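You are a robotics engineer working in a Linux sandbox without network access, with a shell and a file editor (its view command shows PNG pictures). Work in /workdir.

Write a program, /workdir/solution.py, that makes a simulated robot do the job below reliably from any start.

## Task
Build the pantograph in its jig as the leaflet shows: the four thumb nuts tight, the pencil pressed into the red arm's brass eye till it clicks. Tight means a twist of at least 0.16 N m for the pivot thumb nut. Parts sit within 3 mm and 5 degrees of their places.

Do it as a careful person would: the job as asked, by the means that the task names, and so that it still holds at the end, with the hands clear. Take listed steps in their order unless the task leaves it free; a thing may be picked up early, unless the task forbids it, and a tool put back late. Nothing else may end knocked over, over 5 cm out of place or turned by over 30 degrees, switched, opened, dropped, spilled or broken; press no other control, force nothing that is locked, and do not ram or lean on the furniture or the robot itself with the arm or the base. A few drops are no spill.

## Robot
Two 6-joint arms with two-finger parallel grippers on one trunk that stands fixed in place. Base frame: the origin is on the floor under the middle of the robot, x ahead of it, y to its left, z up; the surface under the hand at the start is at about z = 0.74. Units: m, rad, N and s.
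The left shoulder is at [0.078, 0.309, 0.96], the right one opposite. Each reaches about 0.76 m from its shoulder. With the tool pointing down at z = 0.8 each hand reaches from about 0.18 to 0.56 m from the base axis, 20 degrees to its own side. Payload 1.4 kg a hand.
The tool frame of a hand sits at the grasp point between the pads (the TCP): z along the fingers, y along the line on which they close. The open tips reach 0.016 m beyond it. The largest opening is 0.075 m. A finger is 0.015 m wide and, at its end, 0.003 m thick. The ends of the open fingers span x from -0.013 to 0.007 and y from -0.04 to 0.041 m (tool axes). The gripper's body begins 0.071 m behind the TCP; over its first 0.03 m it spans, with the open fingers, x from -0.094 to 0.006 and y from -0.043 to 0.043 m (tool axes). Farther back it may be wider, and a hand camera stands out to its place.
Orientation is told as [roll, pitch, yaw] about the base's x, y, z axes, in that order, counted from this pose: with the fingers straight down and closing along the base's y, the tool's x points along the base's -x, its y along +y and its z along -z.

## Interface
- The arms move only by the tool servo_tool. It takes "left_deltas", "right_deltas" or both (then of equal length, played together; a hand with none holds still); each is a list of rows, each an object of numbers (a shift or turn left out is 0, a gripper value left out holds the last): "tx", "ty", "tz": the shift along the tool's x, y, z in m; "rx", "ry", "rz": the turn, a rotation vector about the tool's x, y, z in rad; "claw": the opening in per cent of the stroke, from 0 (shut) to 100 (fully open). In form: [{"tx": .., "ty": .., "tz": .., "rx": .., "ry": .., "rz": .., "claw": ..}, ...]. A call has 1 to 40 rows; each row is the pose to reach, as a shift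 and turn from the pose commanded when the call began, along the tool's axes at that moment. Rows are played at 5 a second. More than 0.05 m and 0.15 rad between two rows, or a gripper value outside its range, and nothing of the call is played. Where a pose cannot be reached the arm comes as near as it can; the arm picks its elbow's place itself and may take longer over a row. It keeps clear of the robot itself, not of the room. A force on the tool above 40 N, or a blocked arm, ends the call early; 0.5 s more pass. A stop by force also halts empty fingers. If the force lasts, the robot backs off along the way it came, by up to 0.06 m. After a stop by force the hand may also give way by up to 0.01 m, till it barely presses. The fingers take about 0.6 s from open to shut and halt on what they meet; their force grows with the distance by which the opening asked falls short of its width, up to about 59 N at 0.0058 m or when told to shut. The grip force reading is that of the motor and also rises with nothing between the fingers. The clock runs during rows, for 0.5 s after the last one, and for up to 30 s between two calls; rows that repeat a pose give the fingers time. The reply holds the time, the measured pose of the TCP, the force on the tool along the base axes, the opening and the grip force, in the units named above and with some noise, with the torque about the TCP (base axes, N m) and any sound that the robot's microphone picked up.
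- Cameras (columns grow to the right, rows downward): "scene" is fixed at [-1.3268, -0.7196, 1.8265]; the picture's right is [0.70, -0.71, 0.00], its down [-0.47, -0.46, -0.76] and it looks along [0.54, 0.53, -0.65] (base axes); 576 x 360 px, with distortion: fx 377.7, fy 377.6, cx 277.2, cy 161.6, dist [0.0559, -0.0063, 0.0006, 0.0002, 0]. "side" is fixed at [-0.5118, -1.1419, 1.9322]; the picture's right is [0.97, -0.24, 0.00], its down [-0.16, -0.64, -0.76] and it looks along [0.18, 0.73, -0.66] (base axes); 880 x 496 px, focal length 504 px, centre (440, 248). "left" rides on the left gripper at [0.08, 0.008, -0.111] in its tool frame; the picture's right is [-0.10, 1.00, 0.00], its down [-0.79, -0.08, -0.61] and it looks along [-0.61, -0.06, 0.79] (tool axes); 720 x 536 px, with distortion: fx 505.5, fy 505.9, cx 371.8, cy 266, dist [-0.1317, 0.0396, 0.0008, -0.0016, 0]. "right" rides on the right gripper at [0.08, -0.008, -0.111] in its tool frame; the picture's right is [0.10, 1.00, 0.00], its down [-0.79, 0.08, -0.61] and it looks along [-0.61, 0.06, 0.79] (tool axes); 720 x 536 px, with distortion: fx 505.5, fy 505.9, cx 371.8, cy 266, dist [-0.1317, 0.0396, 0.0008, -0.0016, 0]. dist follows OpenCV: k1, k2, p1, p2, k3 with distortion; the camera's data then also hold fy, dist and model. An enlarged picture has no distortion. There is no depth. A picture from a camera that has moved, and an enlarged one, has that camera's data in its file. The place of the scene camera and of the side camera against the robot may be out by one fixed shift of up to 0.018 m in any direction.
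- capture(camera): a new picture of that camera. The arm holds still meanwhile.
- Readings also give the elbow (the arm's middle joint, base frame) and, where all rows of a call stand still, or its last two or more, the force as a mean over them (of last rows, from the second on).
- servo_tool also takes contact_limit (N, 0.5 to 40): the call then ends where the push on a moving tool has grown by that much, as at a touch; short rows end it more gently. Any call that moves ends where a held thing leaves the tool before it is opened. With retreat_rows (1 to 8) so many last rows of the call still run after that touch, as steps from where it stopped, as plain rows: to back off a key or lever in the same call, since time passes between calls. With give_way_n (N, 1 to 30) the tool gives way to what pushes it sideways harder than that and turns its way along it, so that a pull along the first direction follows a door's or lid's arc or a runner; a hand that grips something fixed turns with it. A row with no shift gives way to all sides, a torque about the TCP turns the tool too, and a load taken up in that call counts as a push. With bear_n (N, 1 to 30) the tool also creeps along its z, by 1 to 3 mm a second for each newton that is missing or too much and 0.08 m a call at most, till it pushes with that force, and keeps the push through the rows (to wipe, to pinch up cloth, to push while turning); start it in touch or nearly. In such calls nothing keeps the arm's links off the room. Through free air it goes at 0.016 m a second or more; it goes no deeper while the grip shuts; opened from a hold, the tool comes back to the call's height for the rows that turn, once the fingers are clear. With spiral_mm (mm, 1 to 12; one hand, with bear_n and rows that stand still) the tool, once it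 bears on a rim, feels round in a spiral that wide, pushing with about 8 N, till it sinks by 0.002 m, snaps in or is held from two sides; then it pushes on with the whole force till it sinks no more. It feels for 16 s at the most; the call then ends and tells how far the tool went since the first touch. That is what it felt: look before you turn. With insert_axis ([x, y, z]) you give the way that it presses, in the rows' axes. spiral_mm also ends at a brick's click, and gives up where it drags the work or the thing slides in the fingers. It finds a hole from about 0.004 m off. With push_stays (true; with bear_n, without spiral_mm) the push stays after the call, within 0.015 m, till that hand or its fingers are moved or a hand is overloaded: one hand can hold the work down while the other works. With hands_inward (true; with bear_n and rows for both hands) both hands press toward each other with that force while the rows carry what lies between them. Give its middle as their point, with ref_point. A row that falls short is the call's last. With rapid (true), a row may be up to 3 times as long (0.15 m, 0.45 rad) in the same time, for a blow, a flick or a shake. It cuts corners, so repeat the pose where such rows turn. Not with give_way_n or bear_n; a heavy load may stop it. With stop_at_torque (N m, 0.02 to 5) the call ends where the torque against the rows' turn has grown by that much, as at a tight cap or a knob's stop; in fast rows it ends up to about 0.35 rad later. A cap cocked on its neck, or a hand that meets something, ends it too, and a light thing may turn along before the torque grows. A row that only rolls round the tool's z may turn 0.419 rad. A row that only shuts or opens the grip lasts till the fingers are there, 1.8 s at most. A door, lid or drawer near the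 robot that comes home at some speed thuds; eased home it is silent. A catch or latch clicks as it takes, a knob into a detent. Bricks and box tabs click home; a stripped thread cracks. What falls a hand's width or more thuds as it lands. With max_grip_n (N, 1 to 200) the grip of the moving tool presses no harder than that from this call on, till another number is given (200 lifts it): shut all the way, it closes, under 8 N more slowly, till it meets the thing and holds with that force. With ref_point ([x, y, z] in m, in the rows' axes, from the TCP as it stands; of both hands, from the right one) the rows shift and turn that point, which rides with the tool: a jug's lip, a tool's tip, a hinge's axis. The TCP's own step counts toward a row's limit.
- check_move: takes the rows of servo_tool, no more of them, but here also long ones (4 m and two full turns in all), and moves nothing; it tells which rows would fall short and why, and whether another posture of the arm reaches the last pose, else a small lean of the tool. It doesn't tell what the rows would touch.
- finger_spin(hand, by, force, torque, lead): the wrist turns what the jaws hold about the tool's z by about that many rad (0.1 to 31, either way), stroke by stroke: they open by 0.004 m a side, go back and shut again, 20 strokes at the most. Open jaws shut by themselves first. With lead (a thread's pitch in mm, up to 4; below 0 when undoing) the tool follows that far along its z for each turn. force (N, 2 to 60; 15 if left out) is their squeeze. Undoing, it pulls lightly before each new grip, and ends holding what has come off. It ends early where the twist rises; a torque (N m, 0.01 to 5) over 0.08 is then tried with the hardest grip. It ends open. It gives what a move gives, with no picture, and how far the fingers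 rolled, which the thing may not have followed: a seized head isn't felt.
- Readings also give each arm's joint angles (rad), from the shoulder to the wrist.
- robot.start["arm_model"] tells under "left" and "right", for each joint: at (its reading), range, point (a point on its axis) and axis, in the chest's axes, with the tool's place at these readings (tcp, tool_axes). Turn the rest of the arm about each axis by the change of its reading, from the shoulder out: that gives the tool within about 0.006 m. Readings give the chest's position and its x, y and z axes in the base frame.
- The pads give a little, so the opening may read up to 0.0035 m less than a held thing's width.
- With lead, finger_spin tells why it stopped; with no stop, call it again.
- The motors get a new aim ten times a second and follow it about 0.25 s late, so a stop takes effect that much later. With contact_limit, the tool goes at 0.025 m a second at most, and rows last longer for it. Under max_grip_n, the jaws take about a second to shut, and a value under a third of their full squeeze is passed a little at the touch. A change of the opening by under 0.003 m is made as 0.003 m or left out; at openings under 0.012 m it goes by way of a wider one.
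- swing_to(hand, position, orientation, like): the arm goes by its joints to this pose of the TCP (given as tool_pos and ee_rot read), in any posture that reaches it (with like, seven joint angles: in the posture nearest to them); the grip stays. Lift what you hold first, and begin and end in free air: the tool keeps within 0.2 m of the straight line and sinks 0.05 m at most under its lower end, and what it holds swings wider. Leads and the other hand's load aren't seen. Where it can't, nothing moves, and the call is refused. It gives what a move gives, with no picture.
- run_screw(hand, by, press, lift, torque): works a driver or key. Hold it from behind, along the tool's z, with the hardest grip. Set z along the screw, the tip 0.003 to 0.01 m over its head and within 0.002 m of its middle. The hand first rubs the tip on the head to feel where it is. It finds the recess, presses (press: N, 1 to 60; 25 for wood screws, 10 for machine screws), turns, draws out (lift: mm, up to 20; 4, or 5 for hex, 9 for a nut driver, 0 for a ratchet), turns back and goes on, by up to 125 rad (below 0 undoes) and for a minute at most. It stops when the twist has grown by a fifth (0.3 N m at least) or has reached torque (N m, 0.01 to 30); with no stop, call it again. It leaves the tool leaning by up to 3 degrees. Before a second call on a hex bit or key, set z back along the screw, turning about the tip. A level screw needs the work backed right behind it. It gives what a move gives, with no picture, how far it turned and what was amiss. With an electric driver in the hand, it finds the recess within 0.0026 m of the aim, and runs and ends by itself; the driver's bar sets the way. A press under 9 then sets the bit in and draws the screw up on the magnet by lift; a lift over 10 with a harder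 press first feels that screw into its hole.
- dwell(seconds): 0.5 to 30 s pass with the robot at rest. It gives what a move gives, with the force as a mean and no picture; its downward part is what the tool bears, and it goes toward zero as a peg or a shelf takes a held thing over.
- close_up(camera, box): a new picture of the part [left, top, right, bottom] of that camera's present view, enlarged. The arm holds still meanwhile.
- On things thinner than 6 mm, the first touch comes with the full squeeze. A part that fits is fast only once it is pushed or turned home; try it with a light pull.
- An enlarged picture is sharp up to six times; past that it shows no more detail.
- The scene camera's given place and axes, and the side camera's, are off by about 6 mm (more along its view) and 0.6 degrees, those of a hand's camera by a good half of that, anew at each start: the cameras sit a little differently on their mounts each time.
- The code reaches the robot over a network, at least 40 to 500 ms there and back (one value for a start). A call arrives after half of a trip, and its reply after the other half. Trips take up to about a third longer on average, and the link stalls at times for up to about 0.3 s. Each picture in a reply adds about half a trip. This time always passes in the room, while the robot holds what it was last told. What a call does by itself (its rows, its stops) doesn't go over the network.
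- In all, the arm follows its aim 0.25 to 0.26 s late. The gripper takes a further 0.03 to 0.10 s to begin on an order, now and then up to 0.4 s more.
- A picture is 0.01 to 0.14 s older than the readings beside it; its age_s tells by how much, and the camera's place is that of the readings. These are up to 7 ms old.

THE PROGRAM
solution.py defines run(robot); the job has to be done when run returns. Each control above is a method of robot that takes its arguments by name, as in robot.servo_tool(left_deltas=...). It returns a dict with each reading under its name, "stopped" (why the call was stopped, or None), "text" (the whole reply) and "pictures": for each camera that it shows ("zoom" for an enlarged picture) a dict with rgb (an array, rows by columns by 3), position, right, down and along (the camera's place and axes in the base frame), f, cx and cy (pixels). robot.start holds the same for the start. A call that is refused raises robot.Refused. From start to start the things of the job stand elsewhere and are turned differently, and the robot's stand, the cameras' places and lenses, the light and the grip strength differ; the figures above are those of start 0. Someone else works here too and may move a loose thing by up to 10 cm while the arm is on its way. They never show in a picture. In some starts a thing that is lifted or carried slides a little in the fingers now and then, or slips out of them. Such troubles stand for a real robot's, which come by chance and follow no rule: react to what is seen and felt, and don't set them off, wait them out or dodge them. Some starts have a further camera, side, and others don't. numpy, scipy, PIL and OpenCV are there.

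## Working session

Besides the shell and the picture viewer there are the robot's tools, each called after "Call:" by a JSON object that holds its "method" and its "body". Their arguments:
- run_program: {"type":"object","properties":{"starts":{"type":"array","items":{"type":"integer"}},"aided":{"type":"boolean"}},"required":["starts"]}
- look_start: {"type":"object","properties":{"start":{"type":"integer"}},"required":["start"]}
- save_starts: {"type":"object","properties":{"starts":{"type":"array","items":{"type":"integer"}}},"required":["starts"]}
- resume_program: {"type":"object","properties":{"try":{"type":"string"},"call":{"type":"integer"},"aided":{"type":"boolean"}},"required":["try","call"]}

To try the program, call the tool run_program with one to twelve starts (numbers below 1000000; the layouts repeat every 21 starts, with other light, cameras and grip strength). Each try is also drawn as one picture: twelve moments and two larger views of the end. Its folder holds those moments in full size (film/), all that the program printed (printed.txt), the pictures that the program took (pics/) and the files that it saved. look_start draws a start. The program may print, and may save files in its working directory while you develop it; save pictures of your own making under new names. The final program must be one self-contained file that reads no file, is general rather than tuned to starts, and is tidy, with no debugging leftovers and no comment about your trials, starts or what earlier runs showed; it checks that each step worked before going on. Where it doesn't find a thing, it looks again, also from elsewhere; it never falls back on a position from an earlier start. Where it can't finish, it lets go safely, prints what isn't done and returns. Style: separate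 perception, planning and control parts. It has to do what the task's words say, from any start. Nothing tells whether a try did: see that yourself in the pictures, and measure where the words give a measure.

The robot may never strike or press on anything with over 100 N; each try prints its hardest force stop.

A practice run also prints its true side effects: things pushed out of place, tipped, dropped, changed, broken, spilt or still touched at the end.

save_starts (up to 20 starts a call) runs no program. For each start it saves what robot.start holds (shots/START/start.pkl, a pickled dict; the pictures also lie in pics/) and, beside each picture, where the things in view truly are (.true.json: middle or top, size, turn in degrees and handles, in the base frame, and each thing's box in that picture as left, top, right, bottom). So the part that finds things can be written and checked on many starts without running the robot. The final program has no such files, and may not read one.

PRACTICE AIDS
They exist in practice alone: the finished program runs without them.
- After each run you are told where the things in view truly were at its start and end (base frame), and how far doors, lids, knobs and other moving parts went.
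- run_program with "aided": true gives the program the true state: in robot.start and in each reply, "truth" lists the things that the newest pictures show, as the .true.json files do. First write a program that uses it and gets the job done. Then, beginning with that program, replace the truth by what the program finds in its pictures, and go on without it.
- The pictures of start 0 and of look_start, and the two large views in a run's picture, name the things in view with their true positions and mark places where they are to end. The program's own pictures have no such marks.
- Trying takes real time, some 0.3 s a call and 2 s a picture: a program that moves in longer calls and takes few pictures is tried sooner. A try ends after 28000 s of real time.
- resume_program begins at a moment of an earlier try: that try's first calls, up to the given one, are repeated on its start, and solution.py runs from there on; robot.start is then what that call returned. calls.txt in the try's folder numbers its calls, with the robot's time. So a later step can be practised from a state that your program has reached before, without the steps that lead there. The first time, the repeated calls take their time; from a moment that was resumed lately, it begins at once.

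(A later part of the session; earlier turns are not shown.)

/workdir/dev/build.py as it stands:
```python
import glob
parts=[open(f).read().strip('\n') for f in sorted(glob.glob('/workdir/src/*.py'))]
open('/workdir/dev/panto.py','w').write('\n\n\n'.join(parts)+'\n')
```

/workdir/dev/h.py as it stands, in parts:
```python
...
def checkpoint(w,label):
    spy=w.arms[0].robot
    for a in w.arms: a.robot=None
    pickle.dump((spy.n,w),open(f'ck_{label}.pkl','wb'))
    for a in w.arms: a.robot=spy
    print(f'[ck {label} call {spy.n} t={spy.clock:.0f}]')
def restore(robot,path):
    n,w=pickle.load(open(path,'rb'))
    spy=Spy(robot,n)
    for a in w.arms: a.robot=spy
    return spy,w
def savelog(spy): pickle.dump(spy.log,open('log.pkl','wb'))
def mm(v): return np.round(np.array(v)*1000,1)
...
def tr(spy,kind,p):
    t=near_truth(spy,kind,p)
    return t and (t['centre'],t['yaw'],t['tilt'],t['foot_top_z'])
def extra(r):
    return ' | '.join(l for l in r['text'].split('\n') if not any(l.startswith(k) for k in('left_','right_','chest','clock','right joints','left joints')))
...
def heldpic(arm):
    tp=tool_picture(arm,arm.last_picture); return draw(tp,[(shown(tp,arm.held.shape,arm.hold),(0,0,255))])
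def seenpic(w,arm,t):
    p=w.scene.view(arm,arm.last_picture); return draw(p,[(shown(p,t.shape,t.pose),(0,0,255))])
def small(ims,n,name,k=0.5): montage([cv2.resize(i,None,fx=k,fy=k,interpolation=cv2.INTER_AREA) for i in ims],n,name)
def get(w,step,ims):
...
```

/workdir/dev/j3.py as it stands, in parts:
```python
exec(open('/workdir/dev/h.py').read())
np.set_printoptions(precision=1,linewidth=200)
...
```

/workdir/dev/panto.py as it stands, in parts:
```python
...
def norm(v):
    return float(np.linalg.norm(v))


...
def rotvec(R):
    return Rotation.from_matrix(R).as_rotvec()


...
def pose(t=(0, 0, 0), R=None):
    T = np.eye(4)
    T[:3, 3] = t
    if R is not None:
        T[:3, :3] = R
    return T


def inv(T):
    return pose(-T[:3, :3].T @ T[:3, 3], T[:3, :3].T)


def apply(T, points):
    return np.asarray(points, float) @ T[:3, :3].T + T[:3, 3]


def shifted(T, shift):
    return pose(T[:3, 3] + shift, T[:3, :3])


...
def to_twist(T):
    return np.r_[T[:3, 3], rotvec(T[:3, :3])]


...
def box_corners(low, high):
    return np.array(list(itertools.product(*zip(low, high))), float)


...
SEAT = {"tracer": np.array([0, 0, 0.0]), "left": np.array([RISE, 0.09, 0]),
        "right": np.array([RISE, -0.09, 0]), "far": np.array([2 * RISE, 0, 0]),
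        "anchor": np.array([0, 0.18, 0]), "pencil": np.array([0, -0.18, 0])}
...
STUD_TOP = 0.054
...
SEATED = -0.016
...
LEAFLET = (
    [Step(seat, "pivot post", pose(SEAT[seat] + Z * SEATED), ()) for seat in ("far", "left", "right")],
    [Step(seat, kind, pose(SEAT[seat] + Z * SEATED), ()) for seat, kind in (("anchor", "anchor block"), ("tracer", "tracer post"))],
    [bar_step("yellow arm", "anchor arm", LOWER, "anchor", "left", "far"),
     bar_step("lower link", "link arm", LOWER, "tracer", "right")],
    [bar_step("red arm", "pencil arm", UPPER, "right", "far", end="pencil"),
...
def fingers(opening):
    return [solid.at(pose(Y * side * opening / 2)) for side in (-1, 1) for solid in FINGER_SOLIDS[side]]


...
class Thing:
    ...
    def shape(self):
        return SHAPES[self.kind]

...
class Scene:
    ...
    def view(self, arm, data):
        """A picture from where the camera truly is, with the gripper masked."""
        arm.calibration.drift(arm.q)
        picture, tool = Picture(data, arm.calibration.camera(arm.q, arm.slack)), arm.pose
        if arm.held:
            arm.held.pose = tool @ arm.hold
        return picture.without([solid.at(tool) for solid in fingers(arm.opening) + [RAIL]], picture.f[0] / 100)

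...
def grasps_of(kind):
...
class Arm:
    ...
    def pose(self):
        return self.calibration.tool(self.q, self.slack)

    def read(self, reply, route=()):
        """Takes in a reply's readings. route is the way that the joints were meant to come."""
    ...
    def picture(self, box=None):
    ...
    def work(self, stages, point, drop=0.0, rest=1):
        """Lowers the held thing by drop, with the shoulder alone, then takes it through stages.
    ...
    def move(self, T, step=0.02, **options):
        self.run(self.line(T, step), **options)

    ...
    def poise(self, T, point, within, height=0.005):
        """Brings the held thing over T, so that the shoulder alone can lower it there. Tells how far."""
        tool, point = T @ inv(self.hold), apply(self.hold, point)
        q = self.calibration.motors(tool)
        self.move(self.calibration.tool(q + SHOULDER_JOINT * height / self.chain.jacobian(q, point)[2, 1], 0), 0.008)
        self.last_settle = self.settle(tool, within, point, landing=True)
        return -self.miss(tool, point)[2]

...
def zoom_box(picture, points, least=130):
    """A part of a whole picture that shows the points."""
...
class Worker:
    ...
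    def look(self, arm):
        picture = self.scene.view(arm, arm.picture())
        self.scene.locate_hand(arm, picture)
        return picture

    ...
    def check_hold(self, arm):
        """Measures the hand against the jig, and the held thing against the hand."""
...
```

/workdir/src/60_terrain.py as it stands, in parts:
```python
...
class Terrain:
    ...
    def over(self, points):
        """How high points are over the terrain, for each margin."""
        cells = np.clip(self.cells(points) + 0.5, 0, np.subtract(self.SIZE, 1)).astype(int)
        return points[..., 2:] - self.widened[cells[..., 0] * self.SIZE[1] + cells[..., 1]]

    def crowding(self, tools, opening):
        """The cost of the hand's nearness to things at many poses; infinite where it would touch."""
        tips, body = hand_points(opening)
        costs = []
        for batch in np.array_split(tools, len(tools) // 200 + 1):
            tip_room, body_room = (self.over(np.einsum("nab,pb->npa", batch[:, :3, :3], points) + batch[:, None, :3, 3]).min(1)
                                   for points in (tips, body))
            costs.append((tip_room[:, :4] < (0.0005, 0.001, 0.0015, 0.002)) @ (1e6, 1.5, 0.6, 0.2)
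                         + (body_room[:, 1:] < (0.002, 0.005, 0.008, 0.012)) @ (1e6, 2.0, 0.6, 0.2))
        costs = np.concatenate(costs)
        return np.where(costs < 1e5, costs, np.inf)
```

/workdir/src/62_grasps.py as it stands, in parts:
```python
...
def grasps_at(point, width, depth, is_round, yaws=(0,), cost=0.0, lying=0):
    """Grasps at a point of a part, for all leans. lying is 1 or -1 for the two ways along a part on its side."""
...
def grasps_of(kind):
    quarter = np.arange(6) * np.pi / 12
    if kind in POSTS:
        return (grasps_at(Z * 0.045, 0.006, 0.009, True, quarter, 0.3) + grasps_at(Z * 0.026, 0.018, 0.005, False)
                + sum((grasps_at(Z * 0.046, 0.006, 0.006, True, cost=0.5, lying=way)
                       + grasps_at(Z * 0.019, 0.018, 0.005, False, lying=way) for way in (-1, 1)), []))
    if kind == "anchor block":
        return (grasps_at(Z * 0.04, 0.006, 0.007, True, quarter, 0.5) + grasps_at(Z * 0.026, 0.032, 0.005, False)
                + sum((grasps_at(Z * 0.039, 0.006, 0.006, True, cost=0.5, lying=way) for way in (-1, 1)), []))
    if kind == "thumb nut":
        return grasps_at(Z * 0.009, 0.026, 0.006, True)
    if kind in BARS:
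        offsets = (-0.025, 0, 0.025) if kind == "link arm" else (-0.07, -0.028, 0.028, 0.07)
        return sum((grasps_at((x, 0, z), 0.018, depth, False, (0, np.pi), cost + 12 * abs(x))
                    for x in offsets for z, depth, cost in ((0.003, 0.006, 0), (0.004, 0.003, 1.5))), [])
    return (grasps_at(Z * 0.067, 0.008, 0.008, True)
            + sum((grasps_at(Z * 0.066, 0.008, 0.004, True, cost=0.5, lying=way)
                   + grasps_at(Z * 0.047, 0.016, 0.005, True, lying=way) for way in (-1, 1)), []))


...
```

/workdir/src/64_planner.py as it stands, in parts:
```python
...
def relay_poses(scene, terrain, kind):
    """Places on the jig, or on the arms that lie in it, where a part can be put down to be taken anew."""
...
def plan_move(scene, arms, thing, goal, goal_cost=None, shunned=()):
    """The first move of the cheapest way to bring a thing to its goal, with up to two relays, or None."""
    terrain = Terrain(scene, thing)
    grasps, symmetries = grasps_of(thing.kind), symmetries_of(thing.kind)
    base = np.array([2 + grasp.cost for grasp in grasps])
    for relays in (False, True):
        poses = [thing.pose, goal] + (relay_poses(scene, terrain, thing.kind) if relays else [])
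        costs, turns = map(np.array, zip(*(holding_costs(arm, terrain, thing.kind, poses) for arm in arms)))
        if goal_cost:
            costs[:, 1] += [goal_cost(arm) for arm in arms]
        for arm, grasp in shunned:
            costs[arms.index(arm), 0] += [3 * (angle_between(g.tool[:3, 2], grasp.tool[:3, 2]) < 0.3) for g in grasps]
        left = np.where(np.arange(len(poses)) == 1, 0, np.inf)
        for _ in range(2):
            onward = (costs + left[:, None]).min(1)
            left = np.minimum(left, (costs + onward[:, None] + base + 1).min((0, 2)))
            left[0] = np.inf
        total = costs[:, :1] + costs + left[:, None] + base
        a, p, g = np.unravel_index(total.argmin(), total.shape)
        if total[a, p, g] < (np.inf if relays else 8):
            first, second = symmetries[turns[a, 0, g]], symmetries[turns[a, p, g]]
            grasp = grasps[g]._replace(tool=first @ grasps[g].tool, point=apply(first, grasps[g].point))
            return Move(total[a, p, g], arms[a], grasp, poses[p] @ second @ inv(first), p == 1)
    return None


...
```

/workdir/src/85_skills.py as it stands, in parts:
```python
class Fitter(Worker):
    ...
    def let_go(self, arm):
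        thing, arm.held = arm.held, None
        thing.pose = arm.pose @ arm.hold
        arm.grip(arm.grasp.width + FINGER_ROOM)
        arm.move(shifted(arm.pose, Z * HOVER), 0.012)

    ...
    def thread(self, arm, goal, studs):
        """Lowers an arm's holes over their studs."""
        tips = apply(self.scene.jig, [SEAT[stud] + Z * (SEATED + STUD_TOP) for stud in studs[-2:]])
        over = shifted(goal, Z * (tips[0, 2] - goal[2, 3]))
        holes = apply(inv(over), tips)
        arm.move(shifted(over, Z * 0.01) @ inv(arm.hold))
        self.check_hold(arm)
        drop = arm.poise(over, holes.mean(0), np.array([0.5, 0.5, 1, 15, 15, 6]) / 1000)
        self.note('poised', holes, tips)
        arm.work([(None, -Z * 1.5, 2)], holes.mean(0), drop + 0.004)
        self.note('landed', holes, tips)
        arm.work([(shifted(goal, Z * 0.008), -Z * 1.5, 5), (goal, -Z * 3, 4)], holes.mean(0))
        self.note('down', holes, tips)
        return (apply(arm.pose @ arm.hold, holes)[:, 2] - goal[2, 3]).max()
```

View /workdir/runs/021_start1/m.png

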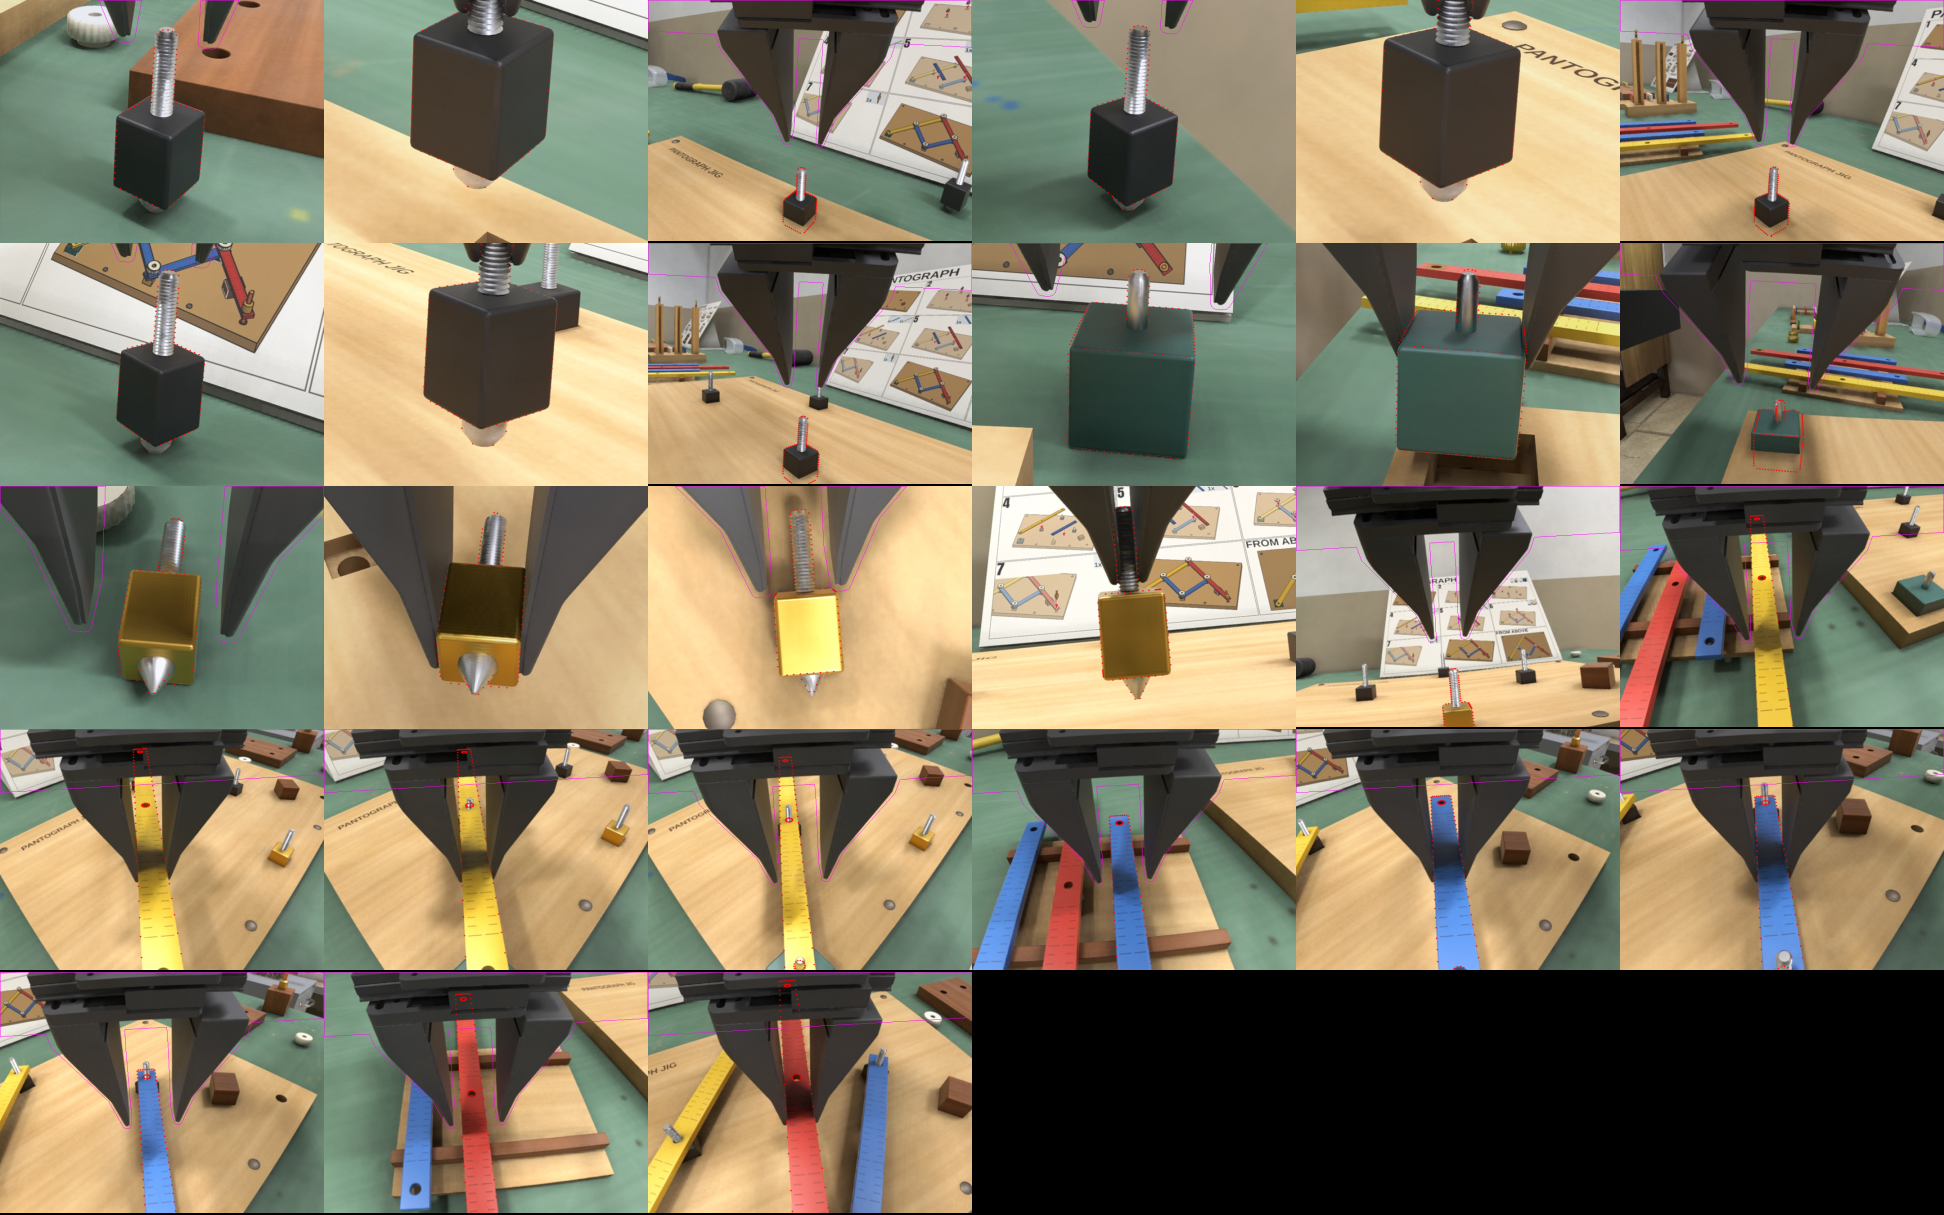

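```bash
cd /workdir; head -30 runs/021_start1/printed.txt
```

```text
[ck prep call 44 t=98]
far right final 3.3 0.006 [ 399.6 -275.   790.3] lean 37 yaw 14 -> [553.7  36.8 794.7] lean 35 yaw 30
 seen 0.73 [ 408.  -271.2  737.4] yaw 74 tilt 0.2
 held 0.0042 0.52 56 [ -1.2   0.3  -0.8  -5.1   8.  -11. ]
  height -2.8
  truth ([0.557, 0.03, 0.771], 0.0, 0, [0.744, 0.798]) want [557.8  39.1 771. ]
[ck far call 70 t=136]
left right final 3.4 0.006 [ 639.9 -416.1  790.3] lean 41 yaw -29 -> [447.2 125.9 794.4] lean 41 yaw 45
 seen 0.66 [ 642.6 -422.6  738.6] yaw 16 tilt 1.0
 held 0.0042 0.68 60 [ -1.4   0.1   1.6 -10.   -7.9  -6.7]
  height -3.0
  truth ([0.45, 0.12, 0.771], -90.0, 0, [0.744, 0.798]) want [450.8 129.4 771. ]
[ck left call 94 t=169]
right right final 3.9 0.006 [656.5 -64.6 790. ] lean 46 yaw 24 -> [446.6 -54.2 794.1] lean 46 yaw 45
 seen 0.77 [662.5 -65.  737.1] yaw 70 tilt 1.1
 held 0.0042 0.79 63 [-0.9  0.3  1.5 -1.7 -4.3 -0.7]
  height -1.9
  truth ([0.45, -0.06, 0.771], -90.0, 0, [0.744, 0.798]) want [450.3 -50.6 771. ]
[ck right call 119 t=200]
anchor right final 3.0 0.032 [ 614.  -198.   775.4] lean 36 yaw -4 -> [343.7 215.  779.7] lean 35 yaw 90
 seen 0.7 [ 617.9 -200.8  738.8] yaw 85 tilt 1.3
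 held 0.0312 0.45 120 [-0.6  0.   0.3 -0.  -0.6  0. ]
  height -3.0
  truth ([0.342, 0.21, 0.767], 0.0, 0, [0.744, 0.79]) want [343.8 219.7 767. ]
[ck anchor call 147 t=235]
tracer right RELAY 7.5 0.018 [ 321.4 -337.   758.8] lean 2 yaw -4 -> [363.2 -43.8 778.8] lean 0 yaw 60
 seen 0.67 [ 306.1 -336.   747. ] yaw 46 tilt 88.9
 held 0.0175 0.51 78 [-0.4  0.4 -1.5  8.3 -9.3  2.6]
tracer left final 4.7 0.006 [378.6 -21.5 778.2] lean 35 yaw 59 -> [332.8  39.7 788.3] lean 58 yaw -0
 seen 0.61 [355.3 -59.8 768.6] yaw -80 tilt 91.6
```

```bash
cd /workdir; python - <<'EOF'
import re
p='src/60_terrain.py'; s=open(p).read()
s=s.replace('''    def crowding(self''','''    def rested(self, shape, T):
        """T, raised out of what it lies on."""
        points = apply(T, shape.skin)
        sunk = -self.over(points[points[:, 2] < points[:, 2].min() + 0.002])[:, 0]
        return shifted(T, Z * sunk[sunk < 0.006].max(initial=0))

    def crowding(self''')
open(p,'w').write(s)
p='src/64_planner.py'; s=open(p).read()
s=s.replace("poses = [thing.pose, goal] + (relay_poses(scene, terrain, thing.kind) if relays else [])","poses = [terrain.rested(thing.shape, thing.pose), goal] + (relay_poses(scene, terrain, thing.kind) if relays else [])")
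open(p,'w').write(s)
p='src/85_skills.py'; s=open(p).read()
a=s.index("        arm.work([(None, -Z * 1.5, 2)], holes"); b=s.index("        self.note('down'")
s=s[:a]+'''        arm.work([], holes.mean(0), drop + 0.003)
        self.note('landed', holes, tips)
        arm.move(shifted(goal, Z * 0.001) @ inv(arm.hold), 0.003)
'''+s[b:]
open(p,'w').write(s)
EOF
python dev/build.py
cat > solution.py <<'EOF'
exec(open('/workdir/dev/h.py').read())
def run(robot):
    spy,w=restore(robot,'/workdir/runs/021_start1/ck_lower_link.pkl'); S=w.scene; ims=[]
    try:
        for step in LEAFLET[3]:
                m,t=get(w,step,ims); arm=m.arm
                checkpoint(w,'held_'+step.name.replace(' ','_'))
                def note(tag,holes,tips): print('  ',tag,mm(apply(arm.pose@arm.hold,holes)-tips).tolist(),round(arm.last_settle,1))
                w.note=note
                h=w.thread(arm,m.goal,step.studs); del w.note; print('  height',mm(h))
                w.look(arm); ims.append(heldpic(arm))
                w.let_go(arm); t.pose=m.goal; t.seat=step.name
                w.look(arm); ims.append(seenpic(w,arm,t))
                print('  truth',tr(spy,step.kind,t.middle),'want',mm(apply(t.pose,t.shape.middle)))
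                checkpoint(w,step.name.replace(' ','_'))
        step=LEAFLET[4][3]
        m,t=get(w,step,ims); arm=m.arm
        checkpoint(w,'held_nut')
    except Exception:
        traceback.print_exc(file=sys.stdout)
    small(ims,4,'m.png',0.6); savelog(spy)
EOF
```

```text
(no output)
```

Call:
{"method": "resume_program", "body": {"try": "runs/021_start1", "call": 257, "aided": true}}

```text
start 1: the program ran to its end; ended at 491 s after 71 calls; force stops 0; side effects: none; picture: runs/022_start1/film.png
truly, at the start (base frame, m): pivot post middle [0.662, -0.073, 0.767], turned -110.0 degrees; tracer post middle [0.331, -0.348, 0.749], turned 130.0 degrees; pivot post middle [0.404, -0.282, 0.767], turned -15.0 degrees; pivot post middle [0.644, -0.43, 0.767], turned -164.0 degrees; anchor block middle [0.619, -0.208, 0.763], turned -94.0 degrees; anchor arm middle [0.414, 0.329, 0.759], turned 166.0 degrees; link arm middle [0.424, 0.368, 0.759], turned 166.0 degrees; pencil arm middle [0.433, 0.407, 0.759], turned 166.0 degrees; link arm middle [0.442, 0.446, 0.759], turned 166.0 degrees; pivot thumb nut middle [0.371, -0.326, 0.747], turned 71.0 degrees; pivot thumb nut middle [0.301, -0.415, 0.747], turned -74.0 degrees; pivot thumb nut middle [0.51, -0.214, 0.747], turned 128.0 degrees; pivot thumb nut middle [0.734, -0.313, 0.747], turned -58.0 degrees; pantograph pencil middle [0.457, -0.427, 0.783], turned -82.0 degrees; arm rest middle [0.428, 0.388, 0.748], turned -104.0 degrees; post holder middle [0.515, -0.305, 0.749], turned -90.0 degrees
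truly, at the end (base frame, m): pivot post middle [0.45, -0.06, 0.771], turned -90.0 degrees; tracer post middle [0.343, 0.03, 0.771], turned 0.0 degrees; pivot post middle [0.557, 0.03, 0.771], turned 0.0 degrees; pivot post middle [0.45, 0.12, 0.771], turned -89.0 degrees; anchor block middle [0.343, 0.21, 0.767], turned 0.0 degrees; anchor arm middle [0.45, 0.12, 0.777], turned 140.0 degrees; link arm middle [0.396, -0.015, 0.777], turned 140.0 degrees; pencil arm middle [0.458, -0.054, 0.801], turned -140.0 degrees; link arm middle [0.394, 0.072, 0.801], turned -140.0 degrees; pivot thumb nut middle [0.371, -0.326, 0.747], turned 71.0 degrees; pivot thumb nut middle [0.3, -0.344, 0.747], turned -74.0 degrees; pivot thumb nut middle [0.51, -0.214, 0.747], turned 128.0 degrees; pivot thumb nut middle [0.734, -0.313, 0.747], turned -58.0 degrees; pantograph pencil middle [0.457, -0.427, 0.783], turned -82.0 degrees; pencil stand middle [0.457, -0.427, 0.762], turned -82.0 degrees; post holder middle [0.515, -0.305, 0.749], turned -90.0 degrees
red arm left RELAY 11.2 0.018 [407.8 422.9 772.2] lean 0 yaw -14 -> [423.   49.4 776. ] lean 0 yaw -20
 seen 0.96 [436.5 418.6 758.2] yaw 166 tilt 0.3
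 held 0.0167 0.79 43 [ 0.1 -0.2 -0.  -0.2  4.   2.8]
red arm right final 4.6 0.018 [420.2  51.1 776.3] lean 20 yaw -20 -> [425.7 -71.1 795.5] lean 20 yaw 40
 seen 0.99 [447.7  41.4 761.1] yaw 160 tilt 0.2
 held 0.0167 0.9 87 [  0.1   0.1   1.3  -2.1 -14.7  -0.4]
[ck held_red_arm call 288 t=437]
   poised [[0.8, 0.5, 2.9], [1.0, 0.3, 4.2]] 0.8
   landed [[-0.2, -0.2, -0.5], [-0.0, -0.3, -0.3]] 0.8
   down [[7.1, 3.5, -1.2], [7.2, 3.3, 3.3]] 0.8
  height 21.3
  truth ([0.458, -0.054, 0.801], -140.0, 0, [0.798, 0.804]) want [450.3 -50.6 783. ]
[ck red_arm call 299 t=447]
upper link left final 2.3 0.018 [443.  454.8 768. ] lean 0 yaw -14 -> [395.4  83.2 792. ] lean 0 yaw 40
 seen 0.95 [446.1 454.9 756. ] yaw 166 tilt 0.4
 held 0.0171 0.82 65 [-1.6 -0.2 -0.4 -1.2  1.   2.7]
[ck held_upper_link call 311 t=467]
   poised [[1.9, -1.0, 4.3], [1.9, -1.0, 6.0]] 0.6
   landed [[0.5, -0.2, -0.1], [0.3, 0.1, 1.0]] 0.6
   down [[0.2, -0.7, -2.3], [0.2, -0.8, -3.4]] 0.6
  height 15.7
  truth ([0.394, 0.072, 0.801], -140.0, 0, [0.798, 0.804]) want [397.   84.6 783. ]
[ck upper_link call 321 t=477]
tracer nut right final 2.1 0.026 [ 296.4 -348.7  756.4] lean 10 yaw -14 -> [341.   37.4 802.9] lean 10 yaw 45
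 seen 0.05 [ 299.6 -349.6  739.6] yaw 1 tilt 0.7
Traceback (most recent call last):
  File "solution.py", line 17, in run
    m,t=get(w,step,ims); arm=m.arm
        ~~~^^^^^^^^^^^^
  File "<string>", line 66, in get
  File "/workdir/dev/panto.py", line 1768, in pick
    self.examine(arm, thing)
    ~~~~~~~~~~~~^^^^^^^^^^^^
  File "<string>", line 63, in spyex
  File "/workdir/dev/panto.py", line 1760, in examine
    raise Trouble(f"the {thing.kind} is not where it was")
panto.Trouble: the thumb nut is not where it was
```

View /workdir/runs/022_start1/m.png

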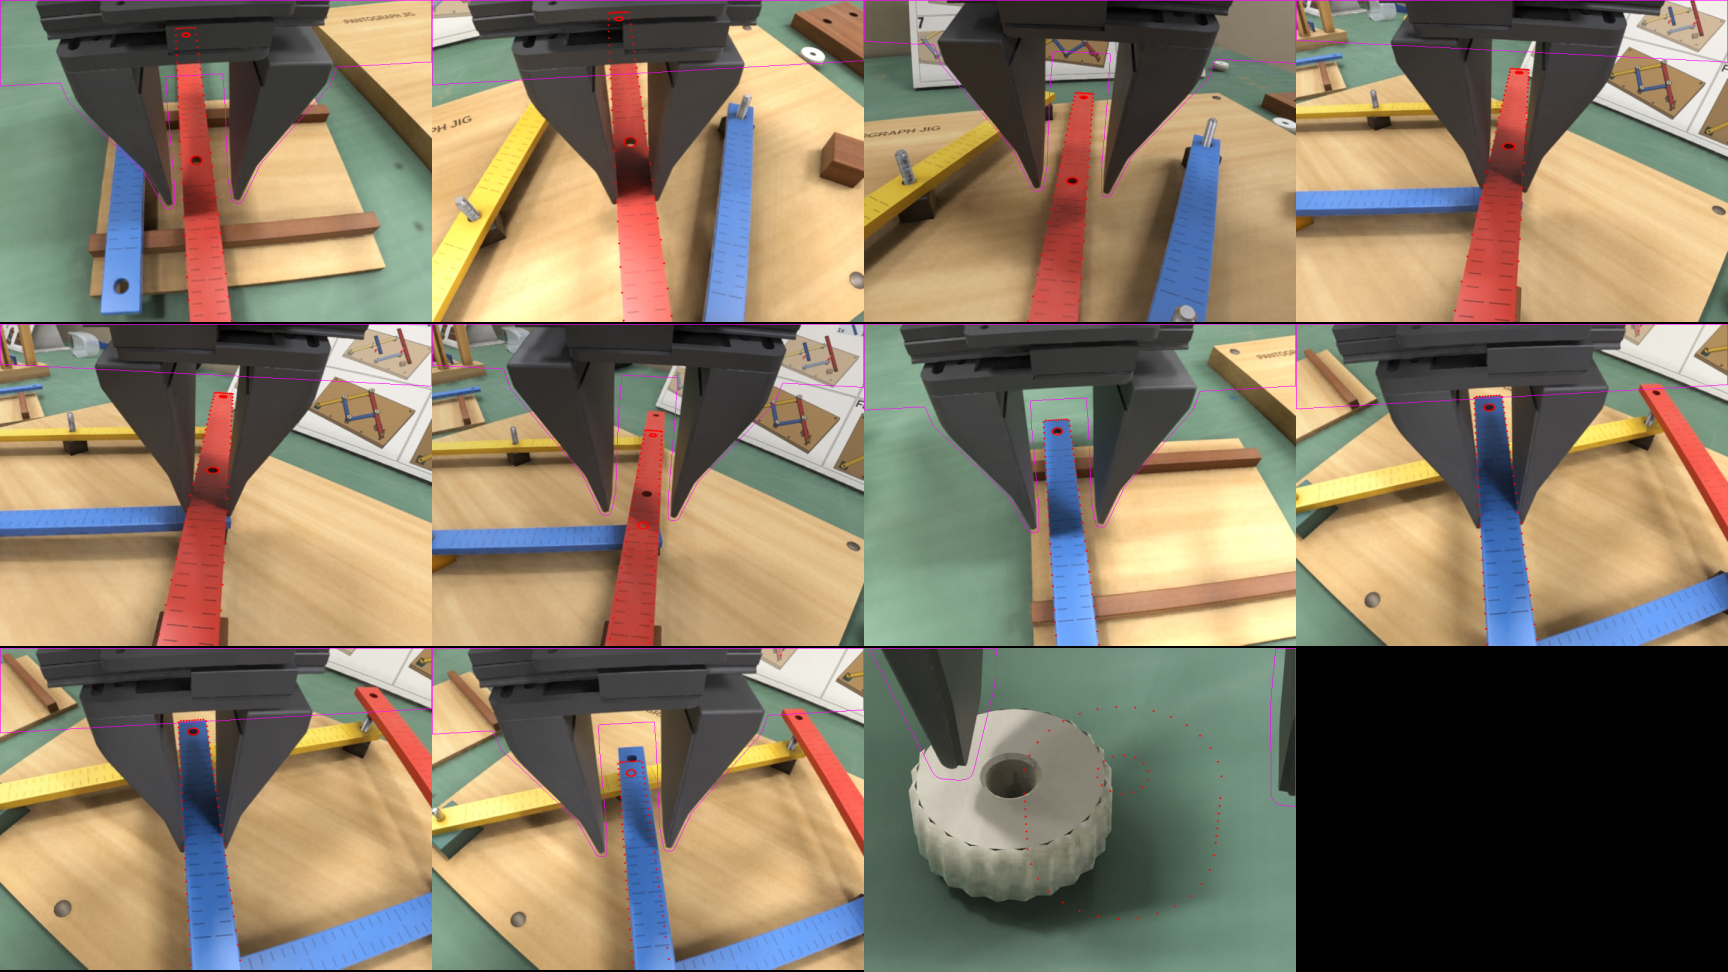

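```bash
cd /workdir; python - <<'EOF'
p='src/62_grasps.py'; s=open(p).read()
a=s.index("        offsets = (-0.025"); b=s.index("    return (grasps_at(Z * 0.067")
s=s[:a]+'''        # The camera should look steeply down on one hole, a little behind the fingers.
        offsets = {-0.028: 0, -0.04: 0.4, 0.02: 4} if kind == "link arm" else {0.03: 0, 0.042: 0.2, -0.098: 2.5, -0.035: 4}
        return sum((grasps_at((way * x, 0, z), 0.018, depth, False, (np.arccos(way),), cost + shallow)
                    for way in (1, -1) for x, cost in offsets.items()
                    for z, depth, shallow in ((0.003, 0.006, 0), (0.004, 0.003, 1.5))), [])
'''+s[b:]
open(p,'w').write(s)
EOF
python dev/build.py
cat > solution.py <<'EOF'
exec(open('/workdir/dev/h.py').read())
def trial(w,arm,goal,studs,ims,k):
    tips = apply(w.scene.jig, [SEAT[stud] + Z * (SEATED + STUD_TOP) for stud in studs[-2:]])
    over = shifted(goal, Z * (tips[0, 2] - goal[2, 3])); holes = apply(inv(over), tips)
    def at(): return mm((apply(arm.pose@arm.hold,holes)-tips)@goal[:3,:3]).tolist()
    arm.move(shifted(over, Z * 0.012) @ inv(arm.hold))
    fit=w.check_hold(arm); j=arm.calibration.last_fix
    if k==0:
        ims.append(heldpic(arm)); pic=w.scene.view(arm,arm.last_picture)
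        for h in holes:
            arm.picture(zoom_box(pic,apply(arm.held.pose,h+box_corners((-.008,-.008,0),(.008,.008,.006))))); ims.append(heldpic(arm))
    drop = arm.poise(over, holes.mean(0), np.array([0.5, 0.5, 1, 15, 15, 6]) / 1000)
    arm.work([], holes.mean(0), drop + 0.003); a=at()
    arm.move(shifted(over, -Z * 0.011) @ inv(arm.hold), 0.003)
    print(k,'hold',mm(to_twist(arm.hold@arm.grasp.tool)),round(fit.support,2),j.count,'landed',a,'down',at())
    return (apply(arm.pose@arm.hold,holes)-tips)[:,2].max()<-0.006
def run(robot):
    spy,w=restore(robot,'/workdir/runs/021_start1/ck_lower_link.pkl'); S=w.scene; ims=[]
    try:
        for step in LEAFLET[3]:
                m,t=get(w,step,ims); arm=m.arm
                checkpoint(w,'held_'+step.name.replace(' ','_'))
                for k in range(9):
                    ok=trial(w,arm,m.goal,step.studs,ims,k)
                    if ok and k>=4: break
                    arm.move(shifted(arm.pose,Z*0.022),0.004)
                arm.move(shifted(m.goal, Z * 0.001) @ inv(arm.hold), 0.003)
                w.let_go(arm); t.pose=m.goal; t.seat=step.name
                w.look(arm); ims.append(seenpic(w,arm,t))
                print('  truth',tr(spy,step.kind,t.middle),'want',mm(apply(t.pose,t.shape.middle)))
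                checkpoint(w,step.name.replace(' ','_'))
    except Exception:
        traceback.print_exc(file=sys.stdout)
    small(ims,4,'m.png',0.65); savelog(spy)
EOF
```

```text
(no output)
```

Call:
{"method": "resume_program", "body": {"try": "runs/021_start1", "call": 257, "aided": true}}

```text
start 1: the program ran to its end; ended at 556 s after 139 calls; force stops 0; side effects: none; picture: runs/023_start1/film.png
truly, at the start (base frame, m): pivot post middle [0.662, -0.073, 0.767], turned -110.0 degrees; tracer post middle [0.331, -0.348, 0.749], turned 130.0 degrees; pivot post middle [0.404, -0.282, 0.767], turned -15.0 degrees; pivot post middle [0.644, -0.43, 0.767], turned -164.0 degrees; anchor block middle [0.619, -0.208, 0.763], turned -94.0 degrees; anchor arm middle [0.414, 0.329, 0.759], turned 166.0 degrees; link arm middle [0.424, 0.368, 0.759], turned 166.0 degrees; pencil arm middle [0.433, 0.407, 0.759], turned 166.0 degrees; link arm middle [0.442, 0.446, 0.759], turned 166.0 degrees; pivot thumb nut middle [0.371, -0.326, 0.747], turned 71.0 degrees; pivot thumb nut middle [0.301, -0.415, 0.747], turned -74.0 degrees; pivot thumb nut middle [0.51, -0.214, 0.747], turned 128.0 degrees; pivot thumb nut middle [0.734, -0.313, 0.747], turned -58.0 degrees; pantograph pencil middle [0.457, -0.427, 0.783], turned -82.0 degrees; arm rest middle [0.428, 0.388, 0.748], turned -104.0 degrees; post holder middle [0.515, -0.305, 0.749], turned -90.0 degrees
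truly, at the end (base frame, m): pivot post middle [0.45, -0.06, 0.771], turned -90.0 degrees; tracer post middle [0.343, 0.03, 0.771], turned 0.0 degrees; pivot post middle [0.557, 0.03, 0.771], turned 0.0 degrees; pivot post middle [0.45, 0.12, 0.771], turned -90.0 degrees; anchor block middle [0.343, 0.21, 0.767], turned 0.0 degrees; anchor arm middle [0.449, 0.12, 0.777], turned 140.0 degrees; link arm middle [0.396, -0.015, 0.777], turned 140.0 degrees; pencil arm middle [0.451, -0.06, 0.783], turned -140.0 degrees; link arm middle [0.396, 0.075, 0.783], turned -140.0 degrees; pivot thumb nut middle [0.371, -0.326, 0.747], turned 71.0 degrees; pivot thumb nut middle [0.301, -0.415, 0.747], turned -74.0 degrees; pivot thumb nut middle [0.734, -0.313, 0.747], turned -58.0 degrees; pantograph pencil middle [0.457, -0.427, 0.783], turned -82.0 degrees; pencil stand middle [0.457, -0.427, 0.762], turned -82.0 degrees; arm rest middle [0.427, 0.388, 0.748], turned -103.0 degrees; post holder middle [0.515, -0.305, 0.749], turned -90.0 degrees
red arm left RELAY 10.9 0.018 [460.8 409.9 771.5] lean 20 yaw -14 -> [437.6  45.6 775.5] lean 20 yaw -20
 seen 0.93 [433.7 415.7 757.5] yaw 166 tilt 0.5
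 held 0.0167 0.91 75 [-0.7 -0.2 -0.6 -0.3 -6.6  2.1]
red arm right final 4.3 0.018 [437.1  46.4 779.4] lean 20 yaw -20 -> [470.2 -34.  795.5] lean 20 yaw 40
 seen 0.97 [411.1  57.3 762.5] yaw 160 tilt 0.6
 held 0.0167 0.77 75 [-1.4  0.1  1.4  0.6 -4.8  8.5]
[ck held_red_arm call 285 t=436]
0 hold [-2.   0.2  2.5  3.3 -9.6  8.2] 0.84 38 landed [[0.7, -0.5, -1.2], [0.7, -0.7, -2.5]] down [[-1.4, -0.3, -8.2], [-1.4, -0.5, -7.0]]
1 hold [ -1.7   0.2   2.8   0.8 -53.4   2.7] 0.83 41 landed [[1.0, -0.2, -2.5], [1.0, -0.3, -2.6]] down [[1.0, 0.1, -10.5], [1.0, 0.0, -10.5]]
2 hold [ -1.8   0.3   3.    2.3 -54.4   2.2] 0.85 31 landed [[-0.0, -0.5, -1.6], [-0.0, -0.7, -1.4]] down [[1.3, -0.2, -11.4], [1.3, -0.2, -11.8]]
3 hold [ -1.9   0.3   3.1   3.5 -54.9   1.7] 0.87 32 landed [[0.4, -0.4, -3.3], [0.4, -0.5, -4.1]] down [[1.4, 0.3, -11.6], [1.4, 0.5, -11.5]]
4 hold [ -1.9   0.3   3.2   4.3 -55.1   1.3] 0.85 33 landed [[1.2, -0.1, -5.5], [1.3, -0.1, -7.1]] down [[1.0, 0.2, -12.0], [1.0, 0.2, -12.1]]
  truth ([0.451, -0.06, 0.783], -140.0, 0, [0.78, 0.786]) want [450.3 -50.6 783. ]
[ck red_arm call 340 t=490]
upper link left final 3.7 0.018 [417.4 461.1 769.6] lean 20 yaw -14 -> [375.   66.1 793.5] lean 20 yaw 40
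 seen 1.0 [445.1 455.2 755.4] yaw 166 tilt 0.5
 held 0.0171 0.75 65 [ 0.2 -0.3 -0.9 -3.7 48.9  8.3]
[ck held_upper_link call 352 t=511]
0 hold [ 0.1 -0.3 -0.5 -3.9 49.3  7.7] 0.83 30 landed [[0.3, -0.7, -0.5], [0.3, -0.8, -2.0]] down [[-0.3, 1.0, -8.8], [-0.3, 0.7, -8.7]]
1 hold [-0.1 -0.3 -0.2 -3.3 52.5  5.8] 0.83 32 landed [[0.1, -1.5, -3.2], [0.1, -1.1, -4.4]] down [[-1.3, 0.6, -11.3], [-1.3, 0.7, -11.0]]
2 hold [-0.2 -0.3  0.4 -3.2 47.9  5.1] 0.88 32 landed [[-0.2, -0.9, -1.1], [-0.2, -1.0, -2.4]] down [[0.9, 1.6, -2.4], [0.9, 1.8, -3.9]]
3 hold [-0.1 -0.4  0.3 -2.9 44.1  4.1] 0.8 32 landed [[0.2, -0.7, -1.4], [0.2, -0.9, -2.3]] down [[-0.7, 0.6, -11.8], [-0.7, 0.9, -11.5]]
4 hold [-0.2 -0.4  0.4 -2.8 47.9  3.8] 0.82 32 landed [[0.3, -1.5, -4.5], [0.3, -1.5, -5.7]] down [[-1.2, 1.8, -8.1], [-1.2, 2.0, -8.0]]
  truth ([0.396, 0.075, 0.783], -140.0, 0, [0.78, 0.786]) want [397.   84.6 783. ]
[ck upper_link call 396 t=556]
```

View /workdir/runs/023_start1/m.png

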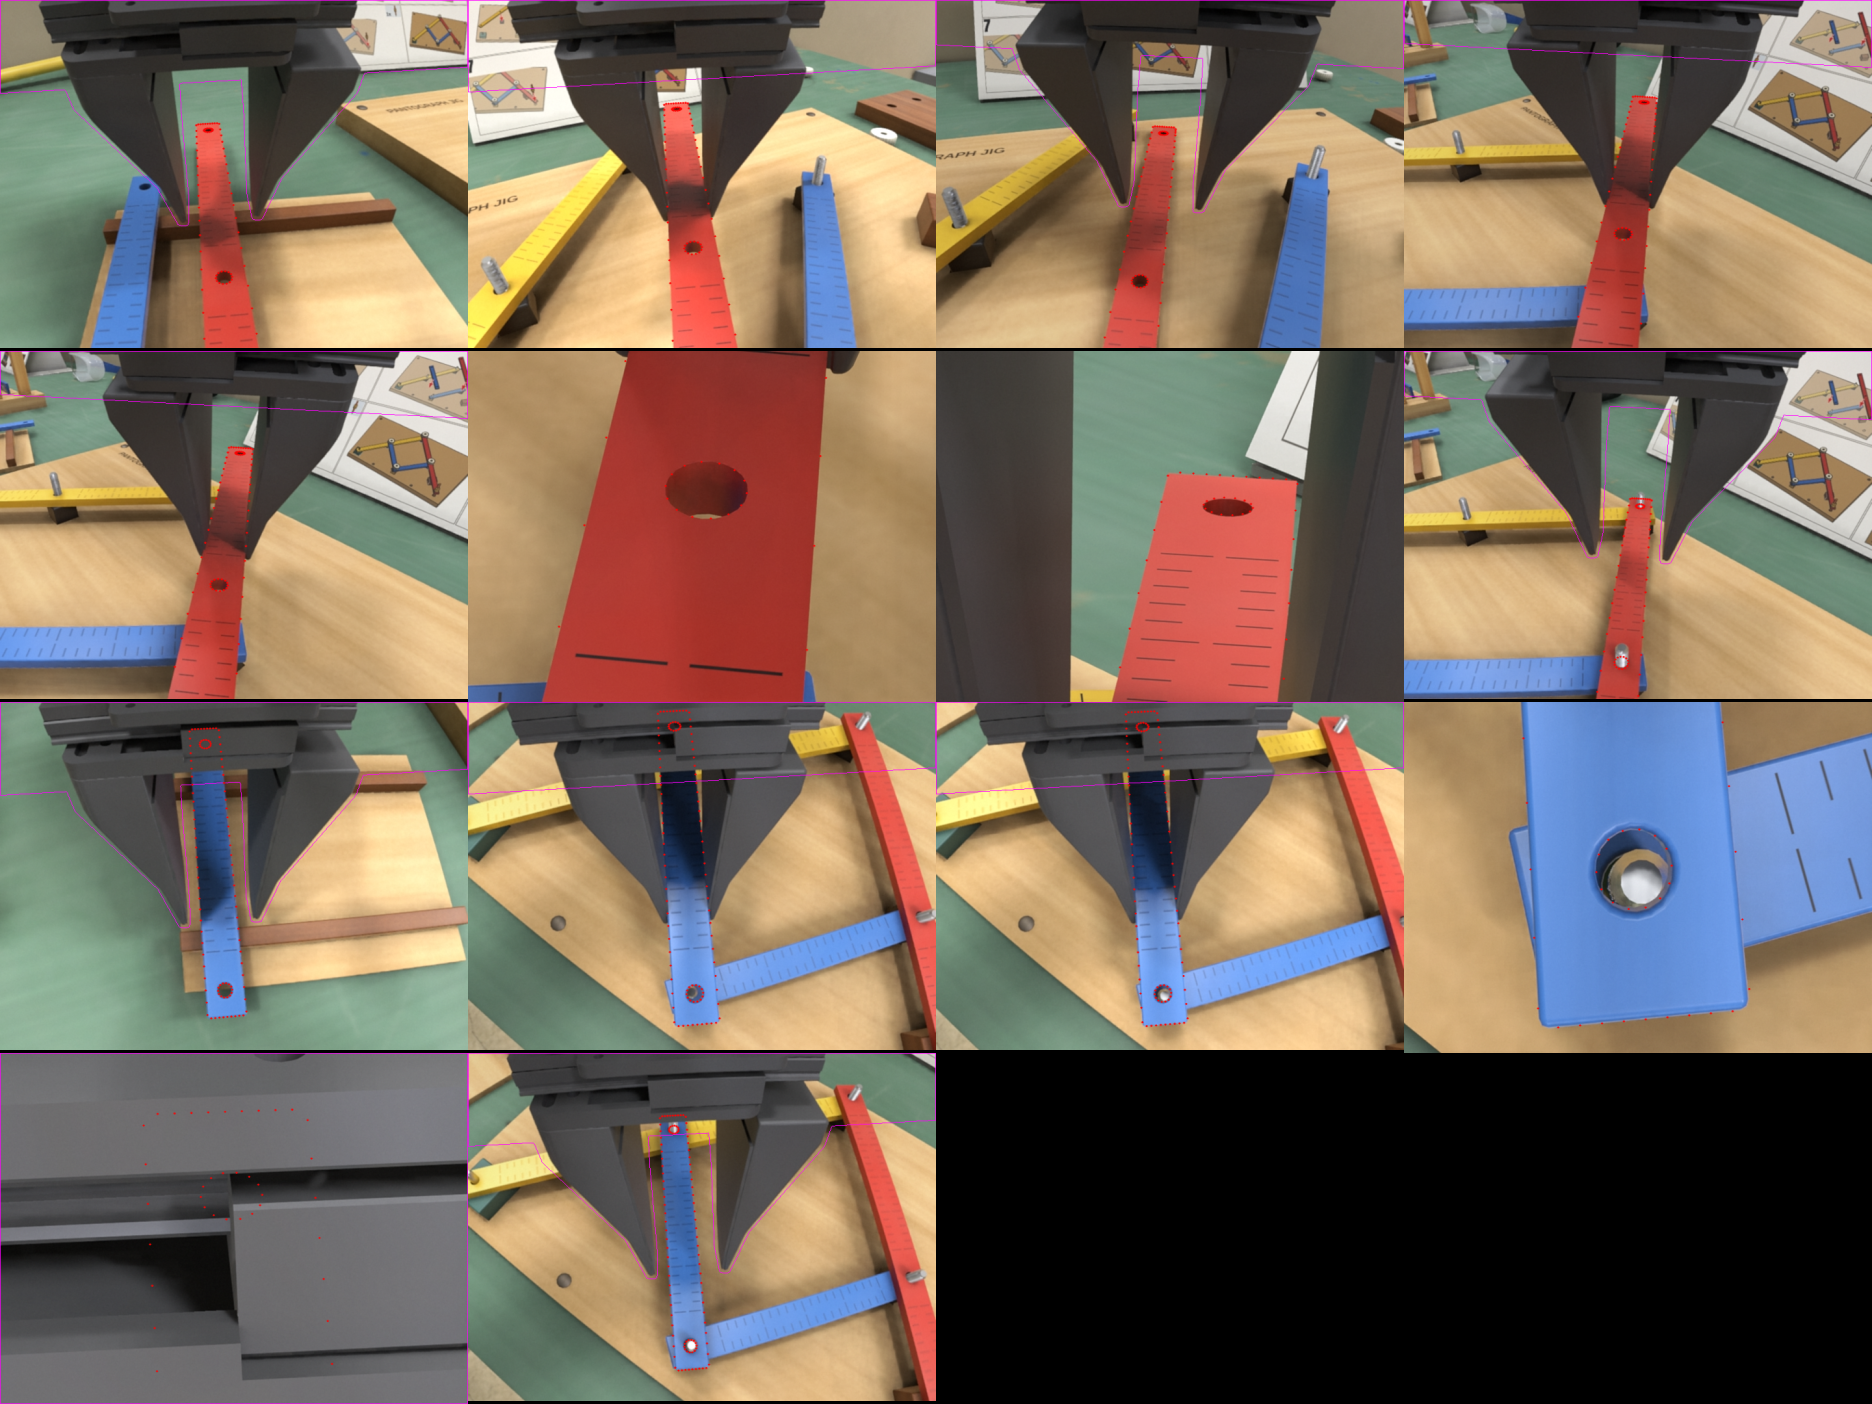

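```bash
cd /workdir; cat > solution.py <<'EOF'
exec(open('/workdir/dev/h.py').read())
def run(robot):
    spy,w=restore(robot,'/workdir/runs/023_start1/ck_upper_link.pkl'); S=w.scene; ims=[]
    panto.LEANS=np.radians([0]); grasps_of.cache_clear()
    try:
        step=LEAFLET[4][3]
        m,t=get(w,step,ims); arm=m.arm; goal=m.goal
        checkpoint(w,'held_nut')
        over=shifted(goal,Z*0.012)
        def at(tag):
            T=arm.pose@arm.hold; print(tag,mm(T[:3,3]-over[:3,3]),mm(rotvec(T[:3,:3]@over[:3,:3].T)).round(),arm.opening,arm.force,arm.reply[arm.name+'_ft_torque'],[ (x['centre'],x['yaw'],x['tilt'],x['foot_top_z']) for x in spy.truth if 'nut' in x['name'] and norm(np.array(x['centre'])-goal[:3,3])<0.04])
        arm.move(shifted(over,Z*0.012)@inv(arm.hold)); fit=w.check_hold(arm); ims.append(heldpic(arm)); print(fit.support,mm(to_twist(arm.hold@m.grasp.tool)))
        drop=arm.poise(over,0*Z,np.r_[.5,.5,1,15,15,50]/1000); at('poised')
        arm.work([(None,-3*Z,3)],0*Z,drop+0.002); w.look(arm); at('landed')
        checkpoint(w,'landed')
        for by in (1,2,3.14,6.28,6.28,12.5,12.5,25,25):
            r=spy.finger_spin(hand=arm.name,by=by,force=15,torque=0.25,lead=1.0); arm.read(r); print(extra(r),r['clock'])
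            arm.picture((200,200,560,470)); ims.append(arm.last_picture['rgb'][...,::-1].copy()); at(f'spun {by}')
    except Exception:
        traceback.print_exc(file=sys.stdout)
    small([cv2.resize(i,(720,536)) for i in ims],4,'m.png',0.65); savelog(spy)
EOF
```

```text
(no output)
```

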